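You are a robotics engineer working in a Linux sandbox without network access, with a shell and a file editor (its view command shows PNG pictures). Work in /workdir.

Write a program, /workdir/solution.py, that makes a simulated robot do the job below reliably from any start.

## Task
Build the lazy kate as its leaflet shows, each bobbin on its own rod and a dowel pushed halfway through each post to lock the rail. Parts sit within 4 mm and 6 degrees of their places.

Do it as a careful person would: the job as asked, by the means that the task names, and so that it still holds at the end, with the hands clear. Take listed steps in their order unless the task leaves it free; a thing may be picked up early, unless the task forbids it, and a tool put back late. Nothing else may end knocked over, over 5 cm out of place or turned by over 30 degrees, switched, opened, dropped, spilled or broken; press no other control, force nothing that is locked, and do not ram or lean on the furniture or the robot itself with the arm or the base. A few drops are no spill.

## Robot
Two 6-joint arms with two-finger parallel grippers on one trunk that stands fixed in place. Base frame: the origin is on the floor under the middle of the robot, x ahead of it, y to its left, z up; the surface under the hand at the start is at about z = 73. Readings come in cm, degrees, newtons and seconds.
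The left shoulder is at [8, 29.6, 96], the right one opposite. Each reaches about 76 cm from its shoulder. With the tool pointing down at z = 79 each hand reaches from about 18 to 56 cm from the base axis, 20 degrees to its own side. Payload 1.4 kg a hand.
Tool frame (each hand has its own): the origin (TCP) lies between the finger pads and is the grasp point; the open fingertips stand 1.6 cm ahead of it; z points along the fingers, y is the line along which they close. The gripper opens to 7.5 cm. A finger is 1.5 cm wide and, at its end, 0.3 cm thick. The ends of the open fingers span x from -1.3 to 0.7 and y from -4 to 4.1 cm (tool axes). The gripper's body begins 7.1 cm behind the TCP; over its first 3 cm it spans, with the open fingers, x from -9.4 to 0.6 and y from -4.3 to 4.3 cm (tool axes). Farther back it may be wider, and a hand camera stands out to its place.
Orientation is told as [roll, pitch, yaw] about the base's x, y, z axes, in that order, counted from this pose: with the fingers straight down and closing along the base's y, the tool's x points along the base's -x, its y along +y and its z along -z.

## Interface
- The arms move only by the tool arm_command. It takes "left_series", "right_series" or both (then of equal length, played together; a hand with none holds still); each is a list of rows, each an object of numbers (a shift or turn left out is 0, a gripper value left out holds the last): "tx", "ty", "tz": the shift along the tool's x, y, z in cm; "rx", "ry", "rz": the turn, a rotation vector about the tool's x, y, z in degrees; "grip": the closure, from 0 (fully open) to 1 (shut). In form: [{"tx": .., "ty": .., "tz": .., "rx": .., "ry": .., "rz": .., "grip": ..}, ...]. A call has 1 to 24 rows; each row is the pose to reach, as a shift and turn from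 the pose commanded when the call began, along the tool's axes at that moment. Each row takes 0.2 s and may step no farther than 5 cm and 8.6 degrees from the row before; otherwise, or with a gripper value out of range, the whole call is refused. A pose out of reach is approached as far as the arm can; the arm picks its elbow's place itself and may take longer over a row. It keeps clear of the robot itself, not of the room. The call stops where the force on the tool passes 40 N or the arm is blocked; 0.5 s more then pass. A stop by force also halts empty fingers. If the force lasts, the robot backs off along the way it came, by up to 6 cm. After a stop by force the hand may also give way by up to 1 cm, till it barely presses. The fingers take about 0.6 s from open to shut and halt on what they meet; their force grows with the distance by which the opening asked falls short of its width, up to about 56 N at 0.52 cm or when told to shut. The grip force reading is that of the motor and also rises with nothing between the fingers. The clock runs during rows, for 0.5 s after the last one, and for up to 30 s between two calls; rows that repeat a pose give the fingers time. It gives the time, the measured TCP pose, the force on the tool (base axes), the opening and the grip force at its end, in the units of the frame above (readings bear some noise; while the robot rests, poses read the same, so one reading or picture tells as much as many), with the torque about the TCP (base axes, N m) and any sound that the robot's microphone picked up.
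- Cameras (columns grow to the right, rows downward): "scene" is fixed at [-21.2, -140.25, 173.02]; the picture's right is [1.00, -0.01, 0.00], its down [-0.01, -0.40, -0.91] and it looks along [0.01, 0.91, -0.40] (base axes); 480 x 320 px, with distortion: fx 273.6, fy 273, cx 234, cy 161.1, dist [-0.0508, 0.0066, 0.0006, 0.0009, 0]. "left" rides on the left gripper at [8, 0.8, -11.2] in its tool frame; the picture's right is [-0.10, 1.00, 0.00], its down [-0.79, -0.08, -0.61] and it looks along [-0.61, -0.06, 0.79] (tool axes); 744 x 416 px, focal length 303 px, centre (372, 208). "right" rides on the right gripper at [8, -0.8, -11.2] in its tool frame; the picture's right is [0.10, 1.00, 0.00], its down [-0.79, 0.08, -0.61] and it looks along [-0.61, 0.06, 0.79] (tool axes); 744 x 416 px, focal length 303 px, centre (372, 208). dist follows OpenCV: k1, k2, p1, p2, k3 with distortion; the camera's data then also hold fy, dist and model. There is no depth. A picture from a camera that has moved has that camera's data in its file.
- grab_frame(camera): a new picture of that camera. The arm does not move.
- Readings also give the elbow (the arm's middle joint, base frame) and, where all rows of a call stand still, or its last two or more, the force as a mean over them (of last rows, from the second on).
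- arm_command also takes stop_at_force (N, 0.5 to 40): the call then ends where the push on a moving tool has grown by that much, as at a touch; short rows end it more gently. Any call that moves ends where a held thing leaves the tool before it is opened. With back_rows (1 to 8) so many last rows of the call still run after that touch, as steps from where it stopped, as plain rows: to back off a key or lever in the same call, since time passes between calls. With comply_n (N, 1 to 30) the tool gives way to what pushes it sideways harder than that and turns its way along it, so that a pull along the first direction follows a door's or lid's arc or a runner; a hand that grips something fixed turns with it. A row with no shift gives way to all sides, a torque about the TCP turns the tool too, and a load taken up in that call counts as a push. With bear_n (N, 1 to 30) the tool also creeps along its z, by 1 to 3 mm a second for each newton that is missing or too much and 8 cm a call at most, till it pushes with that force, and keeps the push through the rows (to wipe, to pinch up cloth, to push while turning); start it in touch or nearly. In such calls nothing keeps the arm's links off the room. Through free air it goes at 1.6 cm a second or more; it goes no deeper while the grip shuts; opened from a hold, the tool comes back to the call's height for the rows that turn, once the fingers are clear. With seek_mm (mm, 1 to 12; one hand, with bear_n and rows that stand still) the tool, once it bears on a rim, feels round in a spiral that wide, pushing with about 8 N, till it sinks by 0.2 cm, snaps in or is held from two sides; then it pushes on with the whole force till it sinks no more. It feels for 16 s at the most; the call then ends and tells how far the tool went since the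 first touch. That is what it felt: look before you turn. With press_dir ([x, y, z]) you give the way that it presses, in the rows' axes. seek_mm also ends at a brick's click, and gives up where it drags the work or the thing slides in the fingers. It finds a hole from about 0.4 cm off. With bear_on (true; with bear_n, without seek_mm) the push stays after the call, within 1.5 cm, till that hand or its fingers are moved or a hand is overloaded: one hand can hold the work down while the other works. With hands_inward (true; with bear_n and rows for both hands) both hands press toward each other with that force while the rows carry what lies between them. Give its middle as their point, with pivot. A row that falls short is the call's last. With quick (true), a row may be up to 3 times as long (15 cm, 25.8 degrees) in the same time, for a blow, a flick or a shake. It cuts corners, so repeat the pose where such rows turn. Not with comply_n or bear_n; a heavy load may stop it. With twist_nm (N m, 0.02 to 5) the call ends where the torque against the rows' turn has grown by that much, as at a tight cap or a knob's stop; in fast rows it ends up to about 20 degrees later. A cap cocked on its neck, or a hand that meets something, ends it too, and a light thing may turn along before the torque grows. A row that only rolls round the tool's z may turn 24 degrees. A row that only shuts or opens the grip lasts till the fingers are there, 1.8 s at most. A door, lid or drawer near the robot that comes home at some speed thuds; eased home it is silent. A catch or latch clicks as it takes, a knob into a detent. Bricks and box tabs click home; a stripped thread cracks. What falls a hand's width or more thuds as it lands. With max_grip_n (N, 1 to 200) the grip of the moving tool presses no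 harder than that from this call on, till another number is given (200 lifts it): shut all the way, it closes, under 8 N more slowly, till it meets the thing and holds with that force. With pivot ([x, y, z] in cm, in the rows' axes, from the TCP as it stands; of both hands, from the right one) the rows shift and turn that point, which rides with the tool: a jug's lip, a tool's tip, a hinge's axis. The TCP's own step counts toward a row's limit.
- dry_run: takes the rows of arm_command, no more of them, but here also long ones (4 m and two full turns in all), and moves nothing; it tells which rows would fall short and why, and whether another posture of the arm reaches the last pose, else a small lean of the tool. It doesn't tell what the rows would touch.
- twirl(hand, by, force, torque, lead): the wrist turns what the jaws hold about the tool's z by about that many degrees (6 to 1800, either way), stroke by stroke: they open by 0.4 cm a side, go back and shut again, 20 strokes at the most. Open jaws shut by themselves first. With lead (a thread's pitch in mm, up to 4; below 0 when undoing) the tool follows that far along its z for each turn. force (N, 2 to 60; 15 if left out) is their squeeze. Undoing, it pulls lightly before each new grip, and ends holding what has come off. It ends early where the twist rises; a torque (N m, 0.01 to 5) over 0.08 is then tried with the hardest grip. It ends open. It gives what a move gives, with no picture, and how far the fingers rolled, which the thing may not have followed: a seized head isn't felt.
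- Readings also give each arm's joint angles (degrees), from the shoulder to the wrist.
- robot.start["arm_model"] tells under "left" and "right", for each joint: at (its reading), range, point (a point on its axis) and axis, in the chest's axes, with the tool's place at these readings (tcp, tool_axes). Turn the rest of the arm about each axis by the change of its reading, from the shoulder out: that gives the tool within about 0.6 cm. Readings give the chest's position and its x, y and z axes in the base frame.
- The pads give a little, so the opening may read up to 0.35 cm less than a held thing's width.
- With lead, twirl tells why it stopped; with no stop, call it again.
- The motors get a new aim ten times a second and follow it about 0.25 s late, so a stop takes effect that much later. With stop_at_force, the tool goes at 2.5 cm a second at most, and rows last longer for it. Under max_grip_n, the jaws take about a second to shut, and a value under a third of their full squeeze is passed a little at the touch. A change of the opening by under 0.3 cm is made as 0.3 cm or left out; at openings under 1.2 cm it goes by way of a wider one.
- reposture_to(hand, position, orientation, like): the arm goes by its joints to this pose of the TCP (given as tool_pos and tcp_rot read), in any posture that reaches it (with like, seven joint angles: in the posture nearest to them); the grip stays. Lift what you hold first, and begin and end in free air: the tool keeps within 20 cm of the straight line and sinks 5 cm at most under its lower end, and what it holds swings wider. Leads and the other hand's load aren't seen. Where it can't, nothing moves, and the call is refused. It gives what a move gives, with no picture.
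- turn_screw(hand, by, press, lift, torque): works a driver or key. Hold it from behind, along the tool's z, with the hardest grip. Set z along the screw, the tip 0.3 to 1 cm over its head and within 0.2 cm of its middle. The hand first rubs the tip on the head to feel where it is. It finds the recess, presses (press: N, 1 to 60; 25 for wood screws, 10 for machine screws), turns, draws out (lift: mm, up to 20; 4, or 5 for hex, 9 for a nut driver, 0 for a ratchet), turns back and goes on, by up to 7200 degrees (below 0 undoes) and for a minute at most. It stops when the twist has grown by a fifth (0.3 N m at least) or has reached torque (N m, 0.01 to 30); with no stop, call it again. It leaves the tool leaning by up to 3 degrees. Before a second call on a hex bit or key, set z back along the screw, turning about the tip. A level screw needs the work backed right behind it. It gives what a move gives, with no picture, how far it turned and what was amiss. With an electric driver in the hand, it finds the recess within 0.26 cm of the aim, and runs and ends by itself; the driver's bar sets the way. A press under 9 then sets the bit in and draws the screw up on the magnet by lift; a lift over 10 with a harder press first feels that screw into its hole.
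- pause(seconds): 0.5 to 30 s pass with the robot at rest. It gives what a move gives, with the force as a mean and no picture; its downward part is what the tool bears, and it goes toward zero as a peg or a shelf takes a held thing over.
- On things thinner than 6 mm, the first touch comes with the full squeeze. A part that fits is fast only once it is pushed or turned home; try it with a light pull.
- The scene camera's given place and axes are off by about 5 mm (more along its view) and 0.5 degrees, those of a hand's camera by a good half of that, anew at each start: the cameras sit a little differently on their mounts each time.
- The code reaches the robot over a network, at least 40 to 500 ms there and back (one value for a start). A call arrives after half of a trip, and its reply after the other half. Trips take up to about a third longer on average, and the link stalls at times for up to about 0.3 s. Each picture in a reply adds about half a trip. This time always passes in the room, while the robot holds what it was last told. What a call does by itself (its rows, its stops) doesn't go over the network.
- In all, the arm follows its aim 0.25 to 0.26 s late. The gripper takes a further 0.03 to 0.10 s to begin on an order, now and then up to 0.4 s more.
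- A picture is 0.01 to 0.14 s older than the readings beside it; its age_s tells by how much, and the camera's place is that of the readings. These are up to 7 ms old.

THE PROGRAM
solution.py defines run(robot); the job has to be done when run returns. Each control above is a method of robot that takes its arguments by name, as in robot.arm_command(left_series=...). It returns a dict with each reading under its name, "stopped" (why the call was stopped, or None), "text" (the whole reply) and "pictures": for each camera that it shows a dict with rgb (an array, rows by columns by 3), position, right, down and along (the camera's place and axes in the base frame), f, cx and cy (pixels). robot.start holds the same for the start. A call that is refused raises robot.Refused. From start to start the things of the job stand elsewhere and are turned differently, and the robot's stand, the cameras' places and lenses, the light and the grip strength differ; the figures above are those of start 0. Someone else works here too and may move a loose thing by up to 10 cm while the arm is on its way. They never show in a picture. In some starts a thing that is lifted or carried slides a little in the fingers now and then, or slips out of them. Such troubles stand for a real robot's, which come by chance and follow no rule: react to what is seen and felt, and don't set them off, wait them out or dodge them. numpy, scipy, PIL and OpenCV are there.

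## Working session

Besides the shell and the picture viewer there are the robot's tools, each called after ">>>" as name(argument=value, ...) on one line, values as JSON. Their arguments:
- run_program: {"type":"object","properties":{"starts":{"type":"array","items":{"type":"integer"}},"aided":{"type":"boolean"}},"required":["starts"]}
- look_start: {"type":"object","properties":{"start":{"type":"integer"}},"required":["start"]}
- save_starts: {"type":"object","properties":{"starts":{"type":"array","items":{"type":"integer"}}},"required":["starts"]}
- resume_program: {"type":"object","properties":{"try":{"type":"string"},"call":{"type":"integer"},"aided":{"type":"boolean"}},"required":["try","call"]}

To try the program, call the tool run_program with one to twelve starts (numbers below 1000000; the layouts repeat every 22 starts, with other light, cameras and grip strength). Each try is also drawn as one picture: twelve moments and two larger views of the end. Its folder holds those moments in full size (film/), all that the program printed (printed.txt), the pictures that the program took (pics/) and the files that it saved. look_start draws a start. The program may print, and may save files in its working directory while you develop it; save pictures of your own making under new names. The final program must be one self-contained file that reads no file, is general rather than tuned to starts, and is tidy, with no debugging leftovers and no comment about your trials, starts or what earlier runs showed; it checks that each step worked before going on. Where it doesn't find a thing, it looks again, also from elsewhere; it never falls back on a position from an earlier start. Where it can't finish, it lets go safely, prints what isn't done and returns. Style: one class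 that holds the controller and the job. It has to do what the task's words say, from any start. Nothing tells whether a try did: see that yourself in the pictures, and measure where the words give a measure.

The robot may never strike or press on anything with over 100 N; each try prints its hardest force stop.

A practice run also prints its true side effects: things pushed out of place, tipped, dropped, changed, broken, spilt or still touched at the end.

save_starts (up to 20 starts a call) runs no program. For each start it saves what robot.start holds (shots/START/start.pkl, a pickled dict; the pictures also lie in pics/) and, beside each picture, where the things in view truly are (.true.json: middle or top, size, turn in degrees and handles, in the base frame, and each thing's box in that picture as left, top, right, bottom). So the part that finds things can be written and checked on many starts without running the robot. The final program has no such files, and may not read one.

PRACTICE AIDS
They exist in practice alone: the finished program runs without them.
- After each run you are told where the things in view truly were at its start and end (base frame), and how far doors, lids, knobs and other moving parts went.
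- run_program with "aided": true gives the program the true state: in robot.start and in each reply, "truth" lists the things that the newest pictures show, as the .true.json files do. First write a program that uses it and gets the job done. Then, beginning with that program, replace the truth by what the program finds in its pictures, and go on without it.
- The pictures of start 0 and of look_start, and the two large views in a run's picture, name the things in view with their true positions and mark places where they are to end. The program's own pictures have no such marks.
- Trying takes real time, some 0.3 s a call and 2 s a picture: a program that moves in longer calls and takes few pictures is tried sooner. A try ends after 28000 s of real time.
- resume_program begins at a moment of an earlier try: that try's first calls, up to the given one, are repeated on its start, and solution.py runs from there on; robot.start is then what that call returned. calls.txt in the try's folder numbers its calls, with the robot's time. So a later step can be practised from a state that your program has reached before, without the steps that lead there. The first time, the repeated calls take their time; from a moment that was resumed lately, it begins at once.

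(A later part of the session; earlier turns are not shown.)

```bash
cd /workdir && n=$(grep -n "stops so far\|passed its limit" runs/038_start127/notes.txt | head -1 | cut -d: -f1); sed -n "$((n-42)),$((n+40))p" runs/038_start127/notes.txt | grep -v "anchor\|sight base" | cut -c1-330; grep "PLAN peg" runs/038_start127/notes.txt
```

```text
[594] PLAN peg right 3.5 grip [ 0.32 -0.01  4.16] toolz [-0.07 -0.31 -0.95] drop 0.0 stop None
[594] route right 0 0.0 5
[595] t=972.0 right n=24  tool=[-3.6   3.94 27.53] F=[-1.7, -3.3, -0.5] gap=2.05 
[596] t=974.9 right n=11  tool=[-3.5  10.1   9.71] F=[-2.1, -3.7, 1.0] gap=2.05 
[596] route left 0 0.0 2
[597] t=977.6 left n=10  tool=[-0.9  18.82 20.05] F=[-0.4, -0.2, -0.5] gap=1.35 
[599] SLID [-0.22  0.01  0.31  0.01 10.25 -0.67] 4 15
[599] held own peg True 0.62 56 [ 0.21  0.11  0.05  0.49 -0.78 -0.07]
[599] held witness peg None 0.71 14 [-0.15 -0.05 -0.02 -0.28  0.97  0.06]
[599] OFF height=4.80 aside=0.56 angle=9.33 rise=0.00  | host  doubt [0.01 0.01 0.  ]
[600] t=981.8 right n=10 {'stop_at_force': 15} tool=[-4.24  9.6   7.88] F=[-0.8, -1.6, 2.3] gap=2.05 
[602] held own peg True 0.74 57 [ 0.07  0.03  0.02 -0.48 -1.05  0.13]
[602] held witness peg True 0.58 19 [-0.04  0.03 -0.02 -0.36  0.82  0.1 ]
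[602] OFF height=3.04 aside=0.10 angle=1.13 rise=0.00  | host  doubt [0.   0.01 0.  ]
[603] t=985.5 right n=9 {'stop_at_force': 15} tool=[-4.22  9.64  6.85] F=[-1.1, -2.1, 1.2] gap=2.05 
[605] held own peg True 0.7 57 [ 0.07  0.09  0.01 -0.36 -0.3   0.36]
[605] held witness peg False 0.42 19 [-0.05  0.03 -0.03 -0.22  0.32  0.11]
[605] OFF height=2.05 aside=0.05 angle=0.36 rise=0.00  | host  doubt [0.   0.01 0.  ]
[605] ERR [ 0.02 -0.04  0.  ]
[606] t=990.2 right n=14 {'stop_at_force': 12} tool=[-4.14  9.6   6.32] F=[-1.0, 0.2, 2.2] gap=2.05 STOP stopped in row 14 (right hand): the force on the tool changed by as much as was asked; the commanded pose now lies on the row's line, as far along as the tool got stopped in row 14 (right hand): the force on the tool changed 
[608] held own peg True 0.6 47 [ 0.04  0.02  0.06 -0.56  0.6   0.02]
[608] held witness peg False 0.5 18 [-0.03  0.02 -0.02 -0.08  1.07 -0.08]
[608] OFF height=1.56 aside=0.04 angle=0.56 rise=0.00  | host  doubt [0.   0.01 0.  ]
[609] t=993.3 right n=6 {'bear_n': 9} tool=[-4.2  9.6  6.3] F=[-1.5, -1.0, 7.8] gap=2.05 
[611] held own peg True 0.73 44 [-0.19 -0.05 -0.08 -1.39  0.91  0.49]
[611] held witness peg True 0.55 20 [-0.02  0.02 -0.03  0.13  0.41 -0.  ]
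[611] OFF height=1.55 aside=0.03 angle=0.76 rise=0.00  | host  doubt [0.   0.01 0.  ]
[612] t=1003.2 right n=6 {'bear_n': 9, 'seek_mm': 4} tool=[-4.81 10.01  6.79] F=[-0.6, 0.6, 6.3] gap=2.05 STOP stopped in row 6 (right hand): the force on the tool passed its limit at 46 N (the readings are from after the stop); the commanded pose is now the measured one the right tool went since the first touch: [-0.52, 0.38, 0
[614] held own peg True 0.82 57 [-0.09 -0.05 -0.07 -1.66  2.5   0.1 ]
[614] held witness peg True 0.85 20 [ 0.    0.02 -0.01  0.4  -0.51  0.02]
[614] OFF height=2.09 aside=0.84 angle=2.16 rise=0.00  | host  doubt [0.   0.01 0.  ]
[615] t=1006.5 right n=7 {'stop_at_force': 20} tool=[-4.07  9.17  8.35] F=[-0.5, 0.3, 0.2] gap=2.05 stops so far: 1, the hardest at 46 N
[615] route left 0 0.0 2
[616] t=1009.0 left n=9  tool=[ 5.08 25.69 13.42] F=[-2.9, -1.8, -0.4] gap=1.35 stops so far: 1, the hardest at 46 N
[618] held own peg True 0.58 57 [ 0.15  0.07  0.04 -0.12 -2.14  0.04]
[618] held witness peg True 0.82 17 [-0.06 -0.01 -0.06  0.36 -0.26  0.12]
[618] OFF height=3.47 aside=0.62 angle=0.79 rise=0.00  | host  doubt [0.01 0.02 0.  ]
[619] t=1012.9 right n=9 {'stop_at_force': 15} tool=[-4.13  9.46  8.4 ] F=[-0.8, -2.0, 1.9] gap=2.05 stops so far: 1, the hardest at 46 N
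[621] held own peg True 0.56 57 [ 0.06  0.09  0.03 -0.06 -0.47  0.48]
[621] held witness peg None 1.0 15 [-0.06 -0.01 -0.06  0.16  0.07  0.07]
[621] OFF height=3.58 aside=0.14 angle=0.05 rise=0.00  | host  doubt [0.01 0.02 0.  ]
[622] t=1016.5 right n=9 {'stop_at_force': 15} tool=[-4.13  9.58  6.89] F=[-2.0, -1.7, 2.9] gap=2.05 stops so far: 1, the hardest at 46 N
[624] held own peg True 0.64 56 [ 0.06  0.09  0.03 -0.97  0.28  0.55]
[624] held witness peg True 0.75 16 [-0.07 -0.01 -0.02  0.12 -0.18  0.08]
[624] OFF height=1.99 aside=0.06 angle=0.13 rise=0.00  | host  doubt [0.   0.02 0.  ]
[624] ERR [ 0.02 -0.06  0.  ]
[625] t=1021.0 right n=24 {'stop_at_force': 12} tool=[-4.2   9.53  6.35] F=[-1.9, -2.0, 4.3] gap=2.05 STOP stopped in row 13 (right hand): the force on the tool changed by as much as was asked; the commanded pose now lies on the row's line, as far along as the tool got stops so far: 1, the hardest at 46 N | stopped in row 13 (ri
[627] held own peg True 0.66 44 [-0.04 -0.02 -0.03 -0.12  0.92 -0.1 ]
[627] held witness peg True 1.0 18 [-0.1  -0.05 -0.02 -0.24 -0.37  0.11]
[627] OFF height=1.48 aside=0.05 angle=0.35 rise=0.00  | host  doubt [0.   0.02 0.  ]
[628] t=1024.0 right n=6 {'bear_n': 9} tool=[-4.19  9.54  6.33] F=[-3.3, -4.4, 11.0] gap=2.05 stops so far: 1, the hardest at 46 N
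[584] PLAN peg right 6.6 grip [ 0.78 -0.    4.15] toolz [-0.07 -0.31 -0.95] drop 0.0 stop None
[594] PLAN peg right 3.5 grip [ 0.32 -0.01  4.16] toolz [-0.07 -0.31 -0.95] drop 0.0 stop None
[664] PLAN peg right 7.6 grip [0.74 0.09 4.04] toolz [ 0.83  0.47 -0.32] drop None stop [[ -0.    -1.     0.  ]
[671] PLAN peg right 6.6 grip [ 0.78 -0.    4.15] toolz [ 0.03  0.51 -0.86] drop 0.0 stop None
[680] PLAN peg right 3.9 grip [ 0.63 -0.01  4.18] toolz [ 0.02  0.52 -0.86] drop 0.0 stop None
```

```bash
cd /workdir && ls && wc -l src/*.py && cat src/e_parts.py
```

```text
ba.py
base0.py
bears.py
big.py
cams.pkl
cases.pkl
crop.py
dbg.py
dev.py
ed.py
fin.py
final_029.py
final_030.py
final_034.py
inj.py
inj_stop.py
kin0.py
lg
lib0.py
logs
mk.py
mkcases.py
mont.py
off.py
offlib.py
ov.py
p1.py
pics
rep.py
res.py
rough.py
runs
seeks.py
sheet.py
shots
show.py
show2.py
solution.py
src
src_022
src_023
src_024
src_025
src_026
src_027
src_028
src_029
src_029pre
src_030
src_034
src_037
start0
t1.py
t10.py
t11.py
t12.py
t13.py
t14.py
t15.py
t16.py
t17.py
t18.py
t19.py
t2.py
t20.py
t21.py
t22.py
t23.py
t24.py
t25.py
t26.py
t27.py
t28.py
t29.py
t3.py
t30.py
t31.py
t32.py
t33.py
t34.py
t35.py
t36.py
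t37.py
t38.py
t39.py
t4.py
t40.py
t41.py
t42.py
t43.py
t44.py
t45.py
t46.py
t47.py
t48.py
t49.py
t5.py
t50.py
t51.py
t52.py
t53.py
t54.py
t55.py
t56.py
t57.py
t58.py
t59.py
t6.py
t60.py
t61.py
t62.py
t63.py
t64.py
t7.py
t8.py
t9.py
tab.py
v
x1.py
x10.py
x2.py
x3.py
x4.py
x5.py
x6.py
x7.py
x8.py
x9.py
xlib.py
xlib2.py
    73 src/a_geom.py
    98 src/b_model.py
   344 src/c_vision.py
   288 src/d_arm.py
   144 src/e_errors.py
   444 src/e_parts.py
   199 src/f_ctrl.py
   326 src/g_see.py
   234 src/h_grasp.py
   274 src/i_job.py
  2424 total
# ---------------------------------------------------------------- the loose parts

def corners_of(solid):
    """Points whose hull is a solid."""
    angles = np.radians(np.arange(0, 360, 22.5))
    circle, square = np.column_stack([np.cos(angles), np.sin(angles)]), [(1, 1), (1, -1), (-1, -1), (-1, 1)]
    ring = circle if solid.kind == 'cylinder' else square
    return carry(solid.frame, np.array([(x, y, z) for x, y in ring for z in (-1, 1)]) * solid.half)


def grips_at(spots, depths, tilts, sides):
    """Grips as (tool pose in the part's frame, width, merit).

    spots: (y, z, merit); depths: (how far the spot lies ahead of the TCP, merit);
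    tilts of the tool from the part's z: (degrees, merit); sides: (heading, width).
    """
    return [(pose((0, y, z), tool_axes(tilt, heading)) @ pose((0, 0, -ahead)), width, bonus + firmness + liking)
            for (y, z, bonus), (ahead, firmness), (tilt, liking), (heading, width)
            in product(spots, depths, tilts, sides)]


def grip_table(grips, margin=0.2, slack=5.0):
    """Grips as arrays, with the room in cm and in degrees of a joint that they must leave."""
    poses, widths, merits = map(np.array, zip(*grips))
    return SimpleNamespace(poses=poses, widths=widths, merits=merits, margin=margin, slack=slack)


def loosened(grips, leeway):
    """The same grips, asking for less room."""
    return SimpleNamespace(**{**vars(grips), 'margin': grips.margin - leeway, 'slack': grips.slack * (1 - leeway)})


def traits(solids, grips, ups, depth, turns=24, flips=False, force=200, lift=3.0, hover=2.5, drops=(0.0,), lean=1.0,
           through=False, rolls=(0,), odd_ups=()):
    """What sets one kind of part apart.

    ups: which of its axes may point up when it is set down, and odd_ups when it has fallen or been moved;
    depth: how far it slides from its host's mouth to its seat;
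    turns, flips: it looks the same after so many turns about its z, and end for end; force: the grip it is held with;
    lift: what clears its stand; hover: how far before the mouth it is brought, in case it has sunk in the fingers;
    drops: how far short of its seat the hand may let go; lean: its play when seated;
    through: it has no stop and does not fall home, but stays where it is pushed; rolls: angles off its side
    at which it may be laid down, so that it topples onto another side than the one it was found on.
    """
    size = np.ptp(np.vstack([corners_of(solid) for solid in solids]), axis=0)
    length, bulk = size[2], max(solids, key=lambda solid: solid.half.prod())
    twins = [pose(axes=turn((0, 0, 360 * k / turns))) for k in range(turns)]
    twins += [twin @ pose((0, 0, length), FLIP) for twin in twins if flips]
    ends = [pose()] if flips else [pose(), pose(2 * bulk.frame[:3, 3], FLIP)]
    grips = [grip for grip in grips if clearance(place_balls(grip[0], HAND_BALLS), [body('', solids)]) > 0.4]
    return dict(solids=solids, bulk=bulk, colour=bulk.colour, ends=ends, length=length,
                span=size.max(), width=np.median(size), axis=np.eye(3)[size.argmax()], middle=length / 2 * Z,
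                twins=np.array(twins), round=turns > 2, ups=ups, all_ups=[*ups, *odd_ups], depth=depth, force=force,
                lift=lift, hover=hover, drops=drops, lean=lean, through=through, rolls=rolls, grips=grip_table(grips))


LEANING = [(tilt, 0) for tilt in range(25, 86, 10)]
UPRIGHT = [(30, 0), (40, 0), (50, 0), (60, -0.3), (70, -0.8), (80, -1.5)]
FALLEN = [(tilt, -3) for tilt in (95, 110, 125, -55, -70, -85, -100, -120)]
POST_SIDES = [(0, 2.8), (90, 2.4)]
POST_GRIPS = (grips_at([(0, 9, 0), (0, 10.5, 0), (0, 12, -0.3)], [(0, 0), (0.8, -1)], UPRIGHT, POST_SIDES)
              + grips_at([(0, 5, -1), (0, 8, 0), (0, 11, 0)], [(0.8, 0), (1.4, -1)], FALLEN, POST_SIDES))
ROD_GRIPS = (grips_at([(0, 7, 0.3), (0, 8.5, 0), (0, 10, -0.3)], [(0, 0), (1.4, -2)], UPRIGHT, [(0, 0.8)])
             + grips_at([(0, 7.5, 0), (0, 10, -0.5), (0, 12.5, -1.5)], [(1.4, 0)], FALLEN, [(0, 0.8)]))
WASHER_GRIPS = grips_at([(0, 0.25, 0)], [(1.0, 0), (1.5, -1.5)],
                        [(0, -0.8), (15, 0), (25, 0), (35, -0.4), (45, -1.6), (55, -2.6)], [(0, 4.1)])
# A bobbin is held by its top flange, best deep between the fingers, or else by its yarn.
BOBBIN_GRIPS = (grips_at([(0, 7.75, 0)], [(0, 0)], LEANING[:5], [(0, 5.5)])
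                + grips_at([(0, 8.75, -0.7), (0, 9.75, -1.4)], [(0, 0)], LEANING, [(0, 5.5)])
                + grips_at([(0, 9.75, -3)], [(0.9, 0)], LEANING, [(0, 5.5)])
                + grips_at([(0, 5, -3)], [(0, 0), (0.6, -0.5)], [(90, 0), (105, 0), (120, 0), (135, 0)], [(0, 4.8)]))
RAIL_GRIPS = grips_at([(y, 0.6, -abs(y) / 4) for y in (-7, -3.5, 0, 3.5, 7)], [(1.0, 0), (1.3, -0.5), (1.55, -1.5)],
                      [(tilt, 0) for tilt in (0, 15, 30, 45)], [(90, 3.0)])
DOWEL_GRIPS = grips_at([(0, 3.6, 0), (0, 4.6, -0.5), (0, 5.6, -0.5)], [(0.9, 0), (1.4, -1.5)],
                       [(-tilt, 0) for tilt in (45, 55, 65, 75, 90)], [(0, 0.7)])
GUIDE_SIDES = [(0, 1.8), (90, 1.4)]
GUIDE_GRIPS = (grips_at([(0, 3.5, 0), (0, 4.5, -0.4), (0, 5.5, -0.8)], [(0, 0), (1.2, -1.5)],
                        [(15, 0)] + UPRIGHT + FALLEN, GUIDE_SIDES)
               + grips_at([(0, 2.3, -3)], [(0.6, 0), (1.2, -1)], FALLEN + [(140, -3)], GUIDE_SIDES))
PEG_GRIPS = grips_at([(0, 3.7, 0)], [(0.3, 0), (0.9, -1)],
                     [(0, 0), (15, 0)] + UPRIGHT + FALLEN + [(150, -3)], [(0, 2.2)])
KINDS = {
    'post': traits(POST, POST_GRIPS, [X, Y], 1.8, turns=2, hover=4.0, lean=0.25, odd_ups=[Z]),
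    'rod': traits(ROD, ROD_GRIPS, [X], 1.9, flips=True, lift=4.2, hover=5.5, lean=2.0),
    'washer': traits(WASHER, WASHER_GRIPS, [Z], 13.1, flips=True, force=20, drops=(3, 4, 5, 6, 7, 8.5)),
    'rail': traits(RAIL, RAIL_GRIPS, [Z], 3.4, turns=2, flips=True, odd_ups=[unit(Z + 0.27 * X), unit(Z - 0.27 * X)]),
    'dowel': traits(DOWEL, DOWEL_GRIPS, [X], 3.9, flips=True, drops=(0.0, 2.0, 2.3), lean=2.5, through=True),
    'guide': traits(GUIDE, GUIDE_GRIPS, [X, Y], 1.5, turns=2, hover=3.5, rolls=(0, -33, 33), odd_ups=[Z]),
    'peg': traits(PEG, PEG_GRIPS, [Z, X, -Z], 1.6, odd_ups=[unit(X + 0.21 * Z)]),
    **{f'{colour} bobbin': traits(bobbin_shape(colour), BOBBIN_GRIPS, [Z, X], 12.6, flips=True, force=40, hover=4.0,
                                  drops=(0.1, 0.5, 1.0, 2.0))
       for colour in ('red', 'yellow', 'blue')},
}
IN_STAND = spread_of((0.15, 0.15, 0.03), (0.7, 0.7, 2))
IN_FENCE = spread_of((0.1, 0.1, 0.01), (0.05, 0.05, 0.4))
LYING = spread_of((1, 1, 0.2), (2, 2, 10))
LEVEL = spread_of((0.5, 0.5, 0.04), (0.4, 0.4, 5))
PROPPED = spread_of(0.2, 3)
SHIFTED = spread_of((0.5, 0.5, 0.1), (1, 1, 3))
TUMBLED = spread_of((1, 1, 0.8), 18)


def make_part(name, stand, seat, hosts, loose=False):
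    """A part with the pose that it should start in, the one that it must end in, and what it is joined to there.

    frame and doubt tell where it was last seen; rest and spread where it can be, given what it rests on.
    A loose part has no sure place and has to be found first; entry is where on its way in it went missing, if it did.
    failures lists the grips that did not work, shun the lines of sight under which it did not go in, falls the poses
    right below where it slipped out, and ghosts the places where no hand could get hold of it. alarms counts how
    often it seemed to be gone when a hand came near.
    """
    return SimpleNamespace(name=name, frame=stand, rest=stand, spread=IN_STAND, doubt=IN_STAND, seat=seat, hosts=hosts,
                           loose=loose, found=not loose, seated=False, entry=None, attempts=0, failures=[], shun=[],
                           falls=[], ghosts=[], alarms=0, **KINDS[name])


def list_steps(base):
    """The leaflet's steps, each as its parts in the order in which they are easiest to reach."""
    def row(y, z):
        return pose((ROW_X, y, z))

    rod_places = (-ROD_Y, 0, ROD_Y)
    posts = [make_part('post', pose((*stand, 0.2)), row(y, 0.6), [base])
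             for stand, y in zip(POST_STANDS, (-POST_Y, POST_Y))]
    rods = [make_part('rod', pose((*stand, 0)), row(y, 0.5), [base]) for stand, y in zip(ROD_STANDS, rod_places)]
    washers = [make_part('washer', pose((*stand, 0.8)), row(y, BASE_TOP), [rod])
               for stand, y, rod in zip(WASHER_STANDS, rod_places, rods)]
    bobbins = [make_part(f'{colour} bobbin', pose((5, -30, 0)), row(rod_places[k], 2.9), [rods[k]], loose=True)
               for colour, k in (('yellow', 1), ('blue', 0), ('red', 2))]
    rail = make_part('rail', pose((*RAIL_STAND, 0.8)), row(0, 13.6), posts, loose=True)
    dowels = [make_part('dowel', pose((x + 3.2, y, 1.53), turn((0, -90, 0))),
                        post.seat @ pose((3.2, 0, CROSS_HOLE), turn((0, -90, 0))), [post])
              for (x, y), post in zip(DOWEL_STANDS, posts)]
    peg = make_part('peg', pose((*PEG_STAND, 0)), pose((*PEG_HOLE, 0.8)), [base], loose=True)
    guide = make_part('guide', pose((*GUIDE_STAND, 0.2)), pose((*GUIDE_HOLE, 0.9)), [base])
    return [posts, rods, washers, bobbins, [rail], dowels, [peg, guide]]


def meeting_points(part, height):
    """Where a part's foot, that far short of its seat, meets each of its hosts if they stand as drawn."""
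    places = np.array([host.seat[:3, 3] for host in part.hosts])
    return carry(part.seat, height * Z) + places - places.mean(0)


def mouth_doubt(part):
    """How unsure it is where a part's hosts stand, as a vector across its way in."""
    doubts = []
    for host, mouth in zip(part.hosts, meeting_points(part, part.depth)):
        lever = mouth - carry(host.frame, host.middle)
        slopes = part.seat[:3, :2].T @ np.hstack([np.eye(3), np.radians(cross(np.eye(3), lever)).T])
        squares, ways = np.linalg.eigh(slopes @ host.doubt @ slopes.T)
        doubts.append(part.seat[:3, :2] @ ways[:, 1] * np.sqrt(squares[1]))
    return max(doubts, key=np.linalg.norm)


def aim_for(part, height):
    """The pose of a part that far short of its seat, shifted and turned along with its hosts.

    Along its way in it follows them by half, so that it ends near both their middle and its place as drawn.
    """
    drawn, way = meeting_points(part, height), part.seat[:3, 2]
    actual = np.array([carry(host.frame @ inverse(host.seat), point) for host, point in zip(part.hosts, drawn)])
    actual -= np.outer((actual - drawn) @ way, way) / 2
    skew = np.degrees(cross(unit(drawn[-1] - drawn[0]), unit(actual[-1] - actual[0])))
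    return pose(actual.mean(0), turn(skew * Z) @ part.seat[:3, :3])


def misfit(part):
    """How far a part is short of its seat, how far beside its way there, and by what angle it is askew.

    A part that bridges two hosts is farther short at its higher end, by rise.
    """
    height = carry(inverse(aim_for(part, 0)) @ part.frame, part.middle)[2] - part.middle[2]
    relative = inverse(aim_for(part, np.clip(height, 0, part.depth))) @ part.frame
    offset, axes = carry(relative, part.middle) - part.middle, (relative @ part.twins)[:, :3, :3]
    cosine = axes[:, 2, 2] if part.round else (np.trace(axes, axis1=1, axis2=2) - 1) / 2
    return SimpleNamespace(height=np.clip(height, 0, part.depth) + offset[2], aside=np.hypot(*offset[:2]),
                           angle=np.degrees(np.arccos(np.clip(cosine.max(), -1, 1))),
                           rise=abs(relative[2, 1]) * np.ptp(meeting_points(part, 0)[:, 1]) / 2)


def is_entered(part):
    off = misfit(part)
    return -3 < off.height < part.depth - 0.45 and off.aside < 1.2 and off.angle < 15


def is_caught(part):
    """Whether a part has entered at each of its hosts."""
    off = misfit(part)
    return is_entered(part) and off.height + off.rise < part.depth - 0.45


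def is_beside(part):
    """Whether a part stands beside its hole and not on the rim. Feeling for the hole would then twist the grip."""
    off = misfit(part)
    return off.aside > 0.3 and off.height > part.depth - 0.06


def is_home(part):
    off = misfit(part)
    low, high = (-0.2, 0.2) if part.through else (-0.5, 0.3 - off.rise)
    return low < off.height < high and off.aside < 0.3 + 0.03 * part.length and off.angle < 5.5


def aim_tool(part, plan, height):
    """The pose of the tool that holds a part that far short of its seat."""
    return aim_for(part, height) @ plan.twin @ inverse(plan.arm.hold)


def passage(part, plan):
    """The poses that the tool goes through on the rest of a part's way in."""
    top = misfit(part).height if is_caught(part) else part.depth + part.hover
    return [aim_tool(part, plan, height) for height in np.linspace(top, plan.drop, 4)]


def nearest_twin(part, frame, target):
    """The number of the twin that turns a pose of a part most nearly into another."""
    return np.argmax(np.trace((inverse(target) @ frame @ part.twins)[:, :3, :3], axis1=1, axis2=2))


def host_lean(part):
    return max(angle_between(host.frame[:3, 2], Z) for host in part.hosts)


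def settle(part):
    """From now on a part is taken to rest on its seat, with the lean that its fit allows."""
    frame = part.frame @ part.twins[nearest_twin(part, part.frame, part.seat)]
    part.frame, part.rest = shifted(frame, (0, 0, carry(part.seat - frame, part.middle)[2])), part.seat
    part.spread = wobble(part.seat[:3, :3] @ (part.middle - Z), (0.1, 0.1, 0.01), (part.lean, part.lean, 1.0))
    part.seated = True


def doubt_place(part):
    """A part is to be looked for anew, and rather elsewhere."""
    part.found = False
    part.ghosts.append(carry(part.frame, part.middle))


def pinched(tool, frame, grip):
    """The pose of a part, meant to be held by a grip, once the closing fingers have centred it."""
    hold = inverse(tool) @ frame
    off = twist_between(inverse(grip), hold, np.zeros(3))
    return tool @ twisted(inverse(grip), off * (1, 0, 1, 0, 1, 0), np.zeros(3))


def strain(tool, frame, other):
    """How much two poses of a held part differ in the ways that the pads hardly allow."""
    off = twist_between(inverse(tool) @ frame, inverse(tool) @ other, np.zeros(3))
    return ((off[[1, 3, 5]] / (0.08, 1.8, 1.8)) ** 2).sum()


def verdict(fit, fewest=16):
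    """Whether a fit shows a part to be there; None where too little of it is in view."""
    if fit.count < fewest:
        return None
    return bool(fit.share > fit.bars.there)


def is_clear(fit):
    """Whether a fit leaves no doubt."""
    return verdict(fit) and fit.share > fit.bars.clear


def is_absent(fit):
    """Whether a fit shows beyond doubt that a part is not there."""
    return fit.count >= 30 and fit.share < 0.15


def evidence(fit):
    """The edges that a fit found, less what counts against it for those that it missed."""
    return fit.count * (fit.share - fit.bars.even)


def support_of(fit):
    return fit.count * (fit.share - 0.3)


def unlike(shun):
    """A merit of lines of sight: along none of some others."""
    return lambda rays: -sum(3 * np.exp(-(np.linalg.norm(rays - ray, axis=1) / 0.3) ** 2) for ray in shun)


def novelty(shun):
    """A merit of lines of sight: steep, and along none of some others."""
    return lambda rays: unlike(shun)(rays) - 2 * rays[:, 2]


def crossing(way, other):
    """A merit of lines of sight: square to another one, when both are seen along a way."""
    return lambda rays: 5 * np.linalg.norm(cross(unit(cross(rays, way)), unit(cross(other, way))), axis=1)


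def parallax(way, shun):
    """A merit of lines of sight: beside the last of some others, they range a thing that lies along a way."""
    return lambda rays: novelty(shun)(rays) + 0.7 * crossing(way, shun[-1])(rays)


def broadside(way):
    """A merit of lines of sight: square to a way."""
    return lambda rays: -8 * np.abs(rays @ way)


def extremes(part):
    """Points at a part's middle and near its ends."""
    reach = np.array([0, part.bulk.half[1], part.length / 2]) - 0.2
    signs = np.array([(0, 0, 0), (0, 1, 1), (0, -1, 1), (0, 1, -1), (0, -1, -1)])
    return carry(part.frame, part.middle + signs * reach)


def shows(view, points, scene):
    """Which points a view shows from near enough, with nothing before them."""
    eye = view.frame[:3, 3]
    (pixels, depth), distance = project(view, points), np.linalg.norm(points - eye, axis=1)
    uncovered = cast(scene, eye, unit(points - eye))[0] > distance - 1
    return in_sight(view, pixels, 6) & (depth > 0) & (distance < 52) & uncovered


def resting_poses(part, up, step):
    """The poses of a part that lies with one of its axes up on a level surface at z = 0, its middle over the origin."""
    corners = np.vstack([corners_of(solid) for solid in part.solids]) - part.middle
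    axes = Rotation.align_vectors([Z], [up])[0].as_matrix()
    span = 1 if part.round and abs(up[2]) == 1 else 180 if abs(up[2]) > 0.9 or part.twins[-1, 2, 2] < 0 else 360
    height = -(corners @ up).min()
    return [pose(height * Z, turn(yaw * Z) @ axes) @ pose(-part.middle) for yaw in range(0, span, step)]


def poises(part, rest, fall):
    """Poses, with their merits, from which a part comes to a resting one: rolled, raised or tipped up at one end.

    A round part on its side may roll on, so it is kept from the table's front edge.
    """
    middle, tip = carry(rest, part.middle), cross(rest[:3, 2], Z)
    rolling = part.round and abs(rest[2, 2]) < 0.5
    pitch = np.degrees(np.arcsin(min(2 * fall / part.length, 0.6)))
    return [(twisted(rest @ pose(axes=turn(roll * Z)), np.r_[(fall + abs(roll) / 80) * Z, angle * tip], middle),
             abs(angle) / 30 - abs(roll) / 10 - rolling * (3 + 3 * (middle[0] < -5)))
            for roll, angle in product(part.rolls, {0, pitch, -pitch})]


def levelled(part, frame):
    """The pose nearest to a given one in which a part lies level or stands on end."""
    ups = ((frame @ part.twins)[:, :3, :3] @ np.transpose([*part.all_ups, Z])).transpose(0, 2, 1).reshape(-1, 3)
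    tilt = Rotation.align_vectors([Z], [ups[np.argmax(ups[:, 2])]])[0].as_rotvec(degrees=True)
    return twisted(frame, np.r_[0, 0, 0, tilt], carry(frame, part.middle))


def landed(part, frame, way, reach, things):
    """The pose in which a part first meets a thing as it passes through a given one along a way."""
    frames = np.array([shifted(frame, way * step) for step in np.linspace(-reach, reach, 121)])
    return frames[np.argmax(clearance(place_balls(frames, shape_balls(part.solids)), without(things, [part])) < 0)]


def blind_spread(part, view):
    """The spread of the twists of a part that hardly change how it looks in a view."""
    ray, way = unit(carry(part.frame, part.middle) - view.frame[:3, 3]), part.frame[:3, :3] @ part.axis
    twists = np.zeros((4, 6))
    twists[:2, :3] = 2.5 * ray, 0.08 * part.span * way
    twists[2:, 3:] = 15 * unit(cross(ray, way)), 12 * (not part.round) * way
    return twists.T @ twists + spread_of(0.1, 1)


def exposed(rgb, gain):
    """A colour in brighter or dimmer light. Near the top of its range a camera washes it out."""
    rgb = np.multiply(rgb, gain)
    return 255 - np.maximum(255 - rgb, 10) * np.clip(1.8 - rgb.max() / 250, 0.6, 1)


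def colour_gains(view, scene, colour):
    """For every second pixel, from -1 to 1: does it look more like a colour than like what the scene has there?

    Also tells which of these pixels lie before the leaflet, whose drawings have the same colours.
    """
    tones, hidden = view.tone[::2, ::2], view.hidden[::2, ::2]
    pixels = 2 * np.indices(hidden.shape)[::-1].reshape(2, -1).T
    expected = cast(scene, view.frame[:3, 3], rays_of(view, pixels))[1].reshape(tones.shape)
    on_mat, on_pine, on_paper, in_room, alike = (np.all(expected == TONES[name], -1)
                                                 for name in ('mat', 'pine', 'paper', 'room', colour))
    plain = ~hidden & ~on_paper & ~in_room
    if plain.sum() < 500:
        return np.zeros(hidden.shape, np.float32), on_paper
    light = np.median((tones - expected)[plain & on_mat if (plain & on_mat).sum() > 500 else plain], 0)
    shades = [tone(exposed(COLOURS[colour], shade * np.exp(2 * light[0]))) + light * (0, 1, 1)
              for shade in (0.75, 1.0, 1.25, 1.5, 1.75)]
    unlike_scene, unlike_room, *unlike_shades = (np.linalg.norm((tones - other) * (0.8, 1, 1), axis=-1)
                                                 for other in [expected + light, TONES['room'] + light] + shades)
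    unlike_rest = np.minimum(unlike_scene, np.where(on_mat | on_pine, 0.55, np.minimum(unlike_room, 0.55)))
    gains = np.clip((unlike_rest - np.min(unlike_shades, 0) - 0.03) / 0.2, -1, 1)
    border = cv2.morphologyEx(expected, cv2.MORPH_GRADIENT, np.ones((3, 3))).max(-1) > 0
    return np.where(~hidden & ~in_room & ~alike & ~border, gains, 0).astype(np.float32), on_paper


def match_silhouette(view, part, frame, gains, reach):
    """Slides a part's silhouette over the gains. Gives the best sum and the pixel where its middle then lies."""
    eye = view.frame[:3, 3]
    solids = sorted((solid for solid in part.solids if solid.colour != 'hole'),
                    key=lambda solid: -np.linalg.norm(carry(frame, solid.frame[:3, 3]) - eye))
    hulls = [np.clip(project(view, carry(frame, corners_of(as_seen(solid, frame, eye))))[0] / 2, -150, 500)
             for solid in solids]
    low, high = np.floor(np.vstack(hulls).min(0)).astype(int), np.ceil(np.vstack(hulls).max(0)).astype(int)
    mask = np.zeros((high - low + 1)[::-1], np.float32)
    for solid, hull in zip(solids, hulls):
        eighths = cv2.convexHull(((hull - low) * 8).astype(np.int32))
        cv2.fillConvexPoly(mask, eighths, float(solid.colour == part.colour), shift=3)
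    size = tuple((high - low + 1 + 2 * reach).tolist())
    window = cv2.warpAffine(gains, np.column_stack([np.eye(2), reach - low]), size)
    sums = cv2.matchTemplate(window, mask, cv2.TM_CCORR)
    sums *= 1 - 0.05 * (((np.indices(sums.shape) - reach) / reach) ** 2).sum(0)
    _, best, _, shift = cv2.minMaxLoc(sums)
    return best, project(view, carry(frame, part.middle))[0] + 2 * (np.array(shift) - reach)


def guess_poses(view, part, gains, on_paper, ground):
    """Resting poses of a part that would explain the patches of its colour in a view, the likeliest first."""
    eye = view.frame[:3, 3]

    def laid(resting, pixel, level):
        ray = rays_of(view, pixel)
        place = eye + ray * (level + carry(resting, part.middle)[2] - eye[2]) / min(ray[2], -0.15)
        return shifted(resting, (place[0], place[1], level))

    def level_under(frame):
        depth = cast(ground, np.r_[carry(frame, part.middle)[:2], 30.0], -Z[None])[0][0]
        return round(float(np.clip(30 - depth, TABLE_TOP, BASE_TOP)), 2)

    _, _, boxes, centres = cv2.connectedComponentsWithStats(((gains > 0.3) & ~on_paper).astype(np.uint8))
    guesses = []
    for box, centre in sorted(zip(boxes[1:], 2 * centres[1:]), key=lambda blob: -blob[0][4])[:6]:
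        slope = -rays_of(view, centre)[2]
        size = part.span * view.focal * slope / eye[2] / 2
        if box[4] < 12 or slope < 0.3 or not 0.1 * size < box[2:4].max() < 3 * size:
            continue
        reach = 6 + int(size / 2)
        for up in part.all_ups:
            restings = resting_poses(part, up, min(10, int(60 * part.width / part.span)))
            for level in {level_under(laid(restings[0], centre, level)) for level in (0, BASE_TOP)}:
                rated = [(*match_silhouette(view, part, laid(resting, centre, level), gains, reach), resting)
                         for resting in restings]
                for _, pixel, resting in sorted(rated, key=lambda entry: -entry[0])[:2]:
                    under = level_under(laid(resting, pixel, level))
                    score, pixel = match_silhouette(view, part, laid(resting, pixel, under), gains, 5)
                    guesses.append((score, laid(resting, pixel, under)))
    return [frame for score, frame in sorted(guesses, key=lambda guess: -guess[0]) if score > 8]
```

```bash
cd /workdir && cat src/h_grasp.py
```

```text
    # ------------------------------------------------------------ gripping

    def rate_grips(self, arm, part, grips, frame, path, play):
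        """Scores of grips, by the part's twins, with the part at a pose and shifted along a path."""
        tools = (frame @ part.twins @ grips.poses[:, None]).reshape(-1, 4, 4)
        gaps = np.minimum(grips.widths + play, FULL_GAP).repeat(len(part.twins))
        stations = [tools @ pose((0, 0, -back)) for back in (0, 2.5, 5)] + [pose(shift) @ tools for shift in path]
        alive, score = np.arange(len(tools)), np.zeros(len(tools))
        slack = np.full(len(tools), 25.0)
        for station in stations:
            joints = joints_for(arm, station[alive])
            slack[alive] = np.minimum(slack[alive], joint_room(arm.linkage, joints))
            score[alive] -= np.abs(joints[:, 4]) / 60 / len(stations)
            alive = alive[slack[alive] > grips.slack]
        for station in stations:
            if len(alive):
                joints = joints_for(arm, station[alive])
                room = self.room_for(arm, joints, gaps[alive], [part])
                score[alive] += np.minimum(room, 1.5) * 2 / len(stations)
                alive = alive[room > grips.margin]
        if len(alive):
            shut = grips.widths.repeat(len(part.twins))[alive]
            alive = alive[self.room_for(arm, joints_for(arm, tools[alive]), shut, [part]) > grips.margin - 0.1]
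        result = np.full(len(tools), -np.inf)
        result[alive] = (score + slack / 12)[alive]
        return result.reshape(len(grips.poses), -1)

    def choices(self, part, leeway):
        """For each arm the grips that it may use on a part: only the present one while the part is held."""
        for arm in self.arms:
            if arm.part is part:
                return [(arm, loosened(grip_table([(inverse(arm.hold), arm.width, 0.0)], -0.15, 1.5), leeway))]
        return [(arm, loosened(part.grips, leeway)) for arm in self.arms]

    def rate_start(self, arm, part, grips):
        if arm.part is part:
            return np.where(np.arange(len(part.twins)) == 0, 0.0, -np.inf)[None]
        path = [] if is_entered(part) else [part.lift * Z]
        scores = self.rate_grips(arm, part, grips, part.frame, path, TAKING_PLAY) + grips.merits[:, None]
        tools = part.frame @ part.twins @ grips.poses[:, None]
        for failed in part.failures:
            scores -= 0.8 * np.exp(-(np.linalg.norm((tools - failed) * (3, 3, 3, 1), axis=(2, 3)) / 2) ** 2)
        return scores

    def rate_seat(self, arm, part, grips):
        """Scores of grips, by drops and twins, for sliding a part onto its seat."""
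        way, top = part.seat[:3, 2], misfit(part).height if is_caught(part) else part.depth + part.hover
        paths = {drop: [way * (top - drop) * share for share in (0.3, 1)] for drop in part.drops}
        return np.array([self.rate_grips(arm, part, grips, aim_for(part, drop), path, LEAVING_PLAY) - 0.4 * drop
                         for drop, path in paths.items()])

    def plan_direct(self, part, leeway):
        """The best way to bring a part to its seat in one grip, or None."""
        plans = []
        for arm, grips in self.choices(part, leeway):
            starts, seats = self.rate_start(arm, part, grips), self.rate_seat(arm, part, grips)
            if is_entered(part):
                alike = [nearest_twin(part, part.seat, part.frame @ twin) for twin in part.twins]
                nearer = np.array(part.drops) < max(misfit(part).height - 1.0, part.drops[0] + 0.01)
                total = starts + seats[:, :, alike] + np.where(nearer, 0, -20 if arm.part else -np.inf)[:, None, None]
                drop, kind, first = np.unravel_index(np.argmax(total), total.shape)
                last = alike[first]
            else:
                total = starts.max(1)[:, None] + seats
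                drop, kind, last = np.unravel_index(np.argmax(total), total.shape)
                first = np.argmax(starts[kind])
            plans.append(SimpleNamespace(score=total.max(), arm=arm, grip=part.twins[first] @ grips.poses[kind],
                                         width=grips.widths[kind], twin=part.twins[last] @ inverse(part.twins[first]),
                                         drop=part.drops[drop], stop=None))
        best = max(plans, key=lambda plan: plan.score)
        return best if np.isfinite(best.score) else None

    def free_stops(self, part, room):
        """Poses in which a part could be set down on the mat, with some room around it."""
        balls, things = shape_balls(part.solids), without(self.scene, [part])
        raised = [body('', BOARD[1:])] + without(things, [self.board, self.table])
        level = [frame for up in part.ups for frame in resting_poses(part, up, 30)]
        stops = np.array([shifted(frame, (x, y, 0))
                          for x, y, frame in product((-15, -9, 0, 5, 10, 13, 16), range(-36, 37, 6), level)])
        return stops[clearance(place_balls(stops, balls), raised) > room]

    def plan_detour(self, part, leeway, fall=0.0, floor=-np.inf):
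        """The best way to set a part down so that it can be taken anew, or None.

        The part is let go at stop and comes to lie at rest, which differs where it is left to topple or to fall
        a little. floor is the score of a spot from which it can't be brought to its seat.
        """
        starts = [(arm, grips, self.rate_start(arm, part, grips)) for arm, grips in self.choices(part, leeway)]
        starts = [(arm, grips, start) for arm, grips, start in starts if np.isfinite(start).any()]
        rests, anew, plans = self.free_stops(part, 2.7 - 2 * leeway), loosened(part.grips, leeway), []
        seats = [self.rate_seat(arm, part, anew).max((0, 2)) + anew.merits for arm in self.arms]
        for count, rest in enumerate(self.random.permutation(rests)[:300 * bool(starts)]):
            if count >= 40 and len(plans) > 5:
                break
            ways = []
            for (arm, grips, start), (stop, merit) in product(starts, poises(part, rest, fall)):
                leaving = self.rate_grips(arm, part, grips, shifted(stop, 0.2 * Z), [3 * Z], LEAVING_PLAY)
                total = start.max(1)[:, None] + leaving
                kind, last = np.unravel_index(np.argmax(total), total.shape)
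                first = part.twins[np.argmax(start[kind])]
                twin = part.twins[last] @ inverse(first)
                ways.append(SimpleNamespace(score=total.max() + merit, arm=arm, width=grips.widths[kind],
                                            grip=first @ grips.poses[kind], stop=stop @ twin, rest=rest @ twin))
            plan = max(ways, key=lambda way: way.score)
            if np.isfinite(plan.score):
                plan.score += max(floor, *[(self.rate_grips(arm, part, anew, rest, [3 * Z], TAKING_PLAY).max(1)
                                            + seat).max() for arm, seat in zip(self.arms, seats)])
            if np.isfinite(plan.score):
                plans.append(plan)
        return max(plans, key=lambda plan: plan.score, default=None)

    def plan_release(self, part):
        """The gentlest way to set a part down on any free spot, or None."""
        tries = product((0.3, 0.6), (0.0, 1.0, 2.5, 4.0))
        return next(filter(None, (self.plan_detour(part, leeway, fall, -20) for leeway, fall in tries)), None)

    def plan(self, part):
        """How to go on with a part: in one grip if that can be done, and with as much room as can be had."""
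        plan = (self.plan_direct(part, 0) or self.plan_direct(part, 0.2) or self.plan_detour(part, 0.1)
                or self.plan_direct(part, 0.45) or self.plan_detour(part, 0.45)
                or self.plan_detour(part, 0.3, 1.2) or self.plan_release(part))
        if plan is None:
            if all(arm.part is not part for arm in self.arms):
                doubt_place(part)
            raise RuntimeError(f'no hand can get at the {part.name}')
        return plan

    def still_there(self, part, view):
        """Checks a part, and the loose ones next to it, against a view. Tells whether all are about where they were.

        A long part that was moved along itself still shows much of its outline, so more of it is asked for.
        """
        before, middle = part.frame, carry(part.frame, part.middle)
        for other in [part] + without(self.parts, [part]):
            near = np.linalg.norm(carry(other.frame, other.middle) - middle) < 12 + other.span / 2
            if other is part or near and other.found and other.loose and other.alarms < 3:
                least = 0.85 - 0.1 * other.alarms if other is part and part.loose and part.span > 20 else 0.0
                if self.sight(other, [view], SHIFTED, least) is False:
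                    other.found, other.alarms = False, other.alarms + 1
        return not self.missing and np.linalg.norm(twist_between(before, part.frame, middle)[:3]) < 1.0

    def take(self, part, plan):
        """Grips a part, and lifts it unless it is on its way in. Tells whether that worked."""
        arm, gap, entered = plan.arm, min(plan.width + TAKING_PLAY, FULL_GAP), is_entered(part)

        def short_by(distance):
            return part.frame @ plan.grip @ pose((0, 0, -distance))

        part.failures.append(short_by(0))
        self.make_way(arm, [short_by(6), short_by(0), shifted(short_by(0), 5 * Z)], gap)
        if gap < arm.gap and self.room_for(arm, arm.joints, gap) < 1:
            self.park(arm)
        self.set_gap(arm, min(gap, arm.gap))
        self.travel(arm, short_by(5.5))
        self.set_gap(arm, gap)
        if not self.still_there(part, self.look(arm)):
            return False
        self.slide(arm, short_by(2.5), 1.0)
        if self.still_there(part, self.look(arm)):
            self.slide(arm, short_by(0), stop_at_force=15)
            miss = carry(inverse(arm.tool), short_by(0)[:3, 3])
            self.note('miss', miss)
            if 0.25 < np.hypot(miss[0], miss[2]) < 1:
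                self.slide(arm, short_by(0), stop_at_force=15)
            self.set_gap(arm, 0, part.force)
            if grips_width(arm, plan.width):
                arm.part, arm.grip, arm.width, part.entry = part, plan.grip, plan.width, None
                part.failures.pop()
                set_hold(arm, pinched(arm.tool, part.frame, plan.grip), 0.15, 2.0)
                if not entered:
                    self.slide(arm, shifted(arm.tool, part.lift * Z))
                self.check_hold(arm, [self.look(arm)])
                return True
            self.note('GRIP FAILED', arm.gap, plan.width)
            self.set_gap(arm, gap)
            if part.loose and len(part.failures) > 2:
                doubt_place(part)
        self.slide(arm, arm.tool @ pose((0, 0, -4)), 0.8)
        return False

    def let_go(self, arm):
        """Opens the fingers a little and draws them back until they are clear."""
        arm.part = None
        self.set_gap(arm, arm.gap + LEAVING_PLAY)
        tools = np.array([arm.tool @ pose((0, 0, -back)) for back in (5.5, 6.5, 7.5)])
        joints = joints_for(arm, tools)
        room = np.minimum(self.room_for(arm, joints, arm.gap), 2.0) - 10 * (joint_room(arm.linkage, joints) < 3)
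        self.slide(arm, tools[np.argmax(room)], 0.8)

    def set_down(self, part, plan):
        """Lays the held part on the mat."""
        arm = plan.arm
        self.make_way(arm, [plan.stop @ inverse(arm.hold)], arm.gap)
        self.travel(arm, shifted(plan.stop, 3 * Z) @ inverse(arm.hold))
        self.track_held(arm, [self.look(arm)])
        self.slide(arm, shifted(plan.stop, -0.1 * Z) @ inverse(arm.hold), 0.3, stop_at_force=8)
        self.let_go(arm)
        part.frame = part.rest = shifted(plan.rest, (part.frame - plan.stop)[:3, 3] * (1, 1, 0))
        part.spread, part.loose = LYING, True
        self.still_there(part, self.look(arm))

    def put_away(self, arm, choosy=True):
        """Frees a hand. A part that is not in its host is set down: on a free spot if choosy, else right below."""
        if not is_caught(arm.part):
            plan = self.plan_release(arm.part) if choosy else None
            if plan:
                self.set_down(arm.part, plan)
                return
            self.slide(arm, shifted(arm.tool, -(lowest(own_balls(arm)) + 1) * Z), stop_at_force=8)
            arm.part.found = False
        self.let_go(arm)

    def check_hold(self, arm, views, jolt=1.0):
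        """Tracks the held part. If its pose in the fingers can't be made out, it is put away to be taken anew."""
        part = arm.part
        if not self.track_held(arm, views, jolt):
            self.put_away(arm)
            part.found = False
            raise RuntimeError(f'the {part.name} was lost from sight in the {arm.side} hand')

    def fetch(self, part):
        """Gets a part into a hand in a grip that can seat it. Gives the plan for that."""
        for _ in range(10):
            self.search()
            plan = self.plan(part)
            self.note('PLAN', part.name, plan.arm.side, round(plan.score, 1), 'grip', plan.grip[:3, 3], 'toolz', (part.frame @ plan.grip)[:3, 2], 'drop', getattr(plan, 'drop', None), 'stop', None if plan.stop is None else plan.stop[:3, 2:].T)
            if plan.arm.part is not part:
                if not self.take(part, plan) or plan.stop is None:
                    continue
            if plan.stop is None:
                return plan
            self.set_down(part, plan)
        raise RuntimeError(f'the {part.name} could not be picked up')
```

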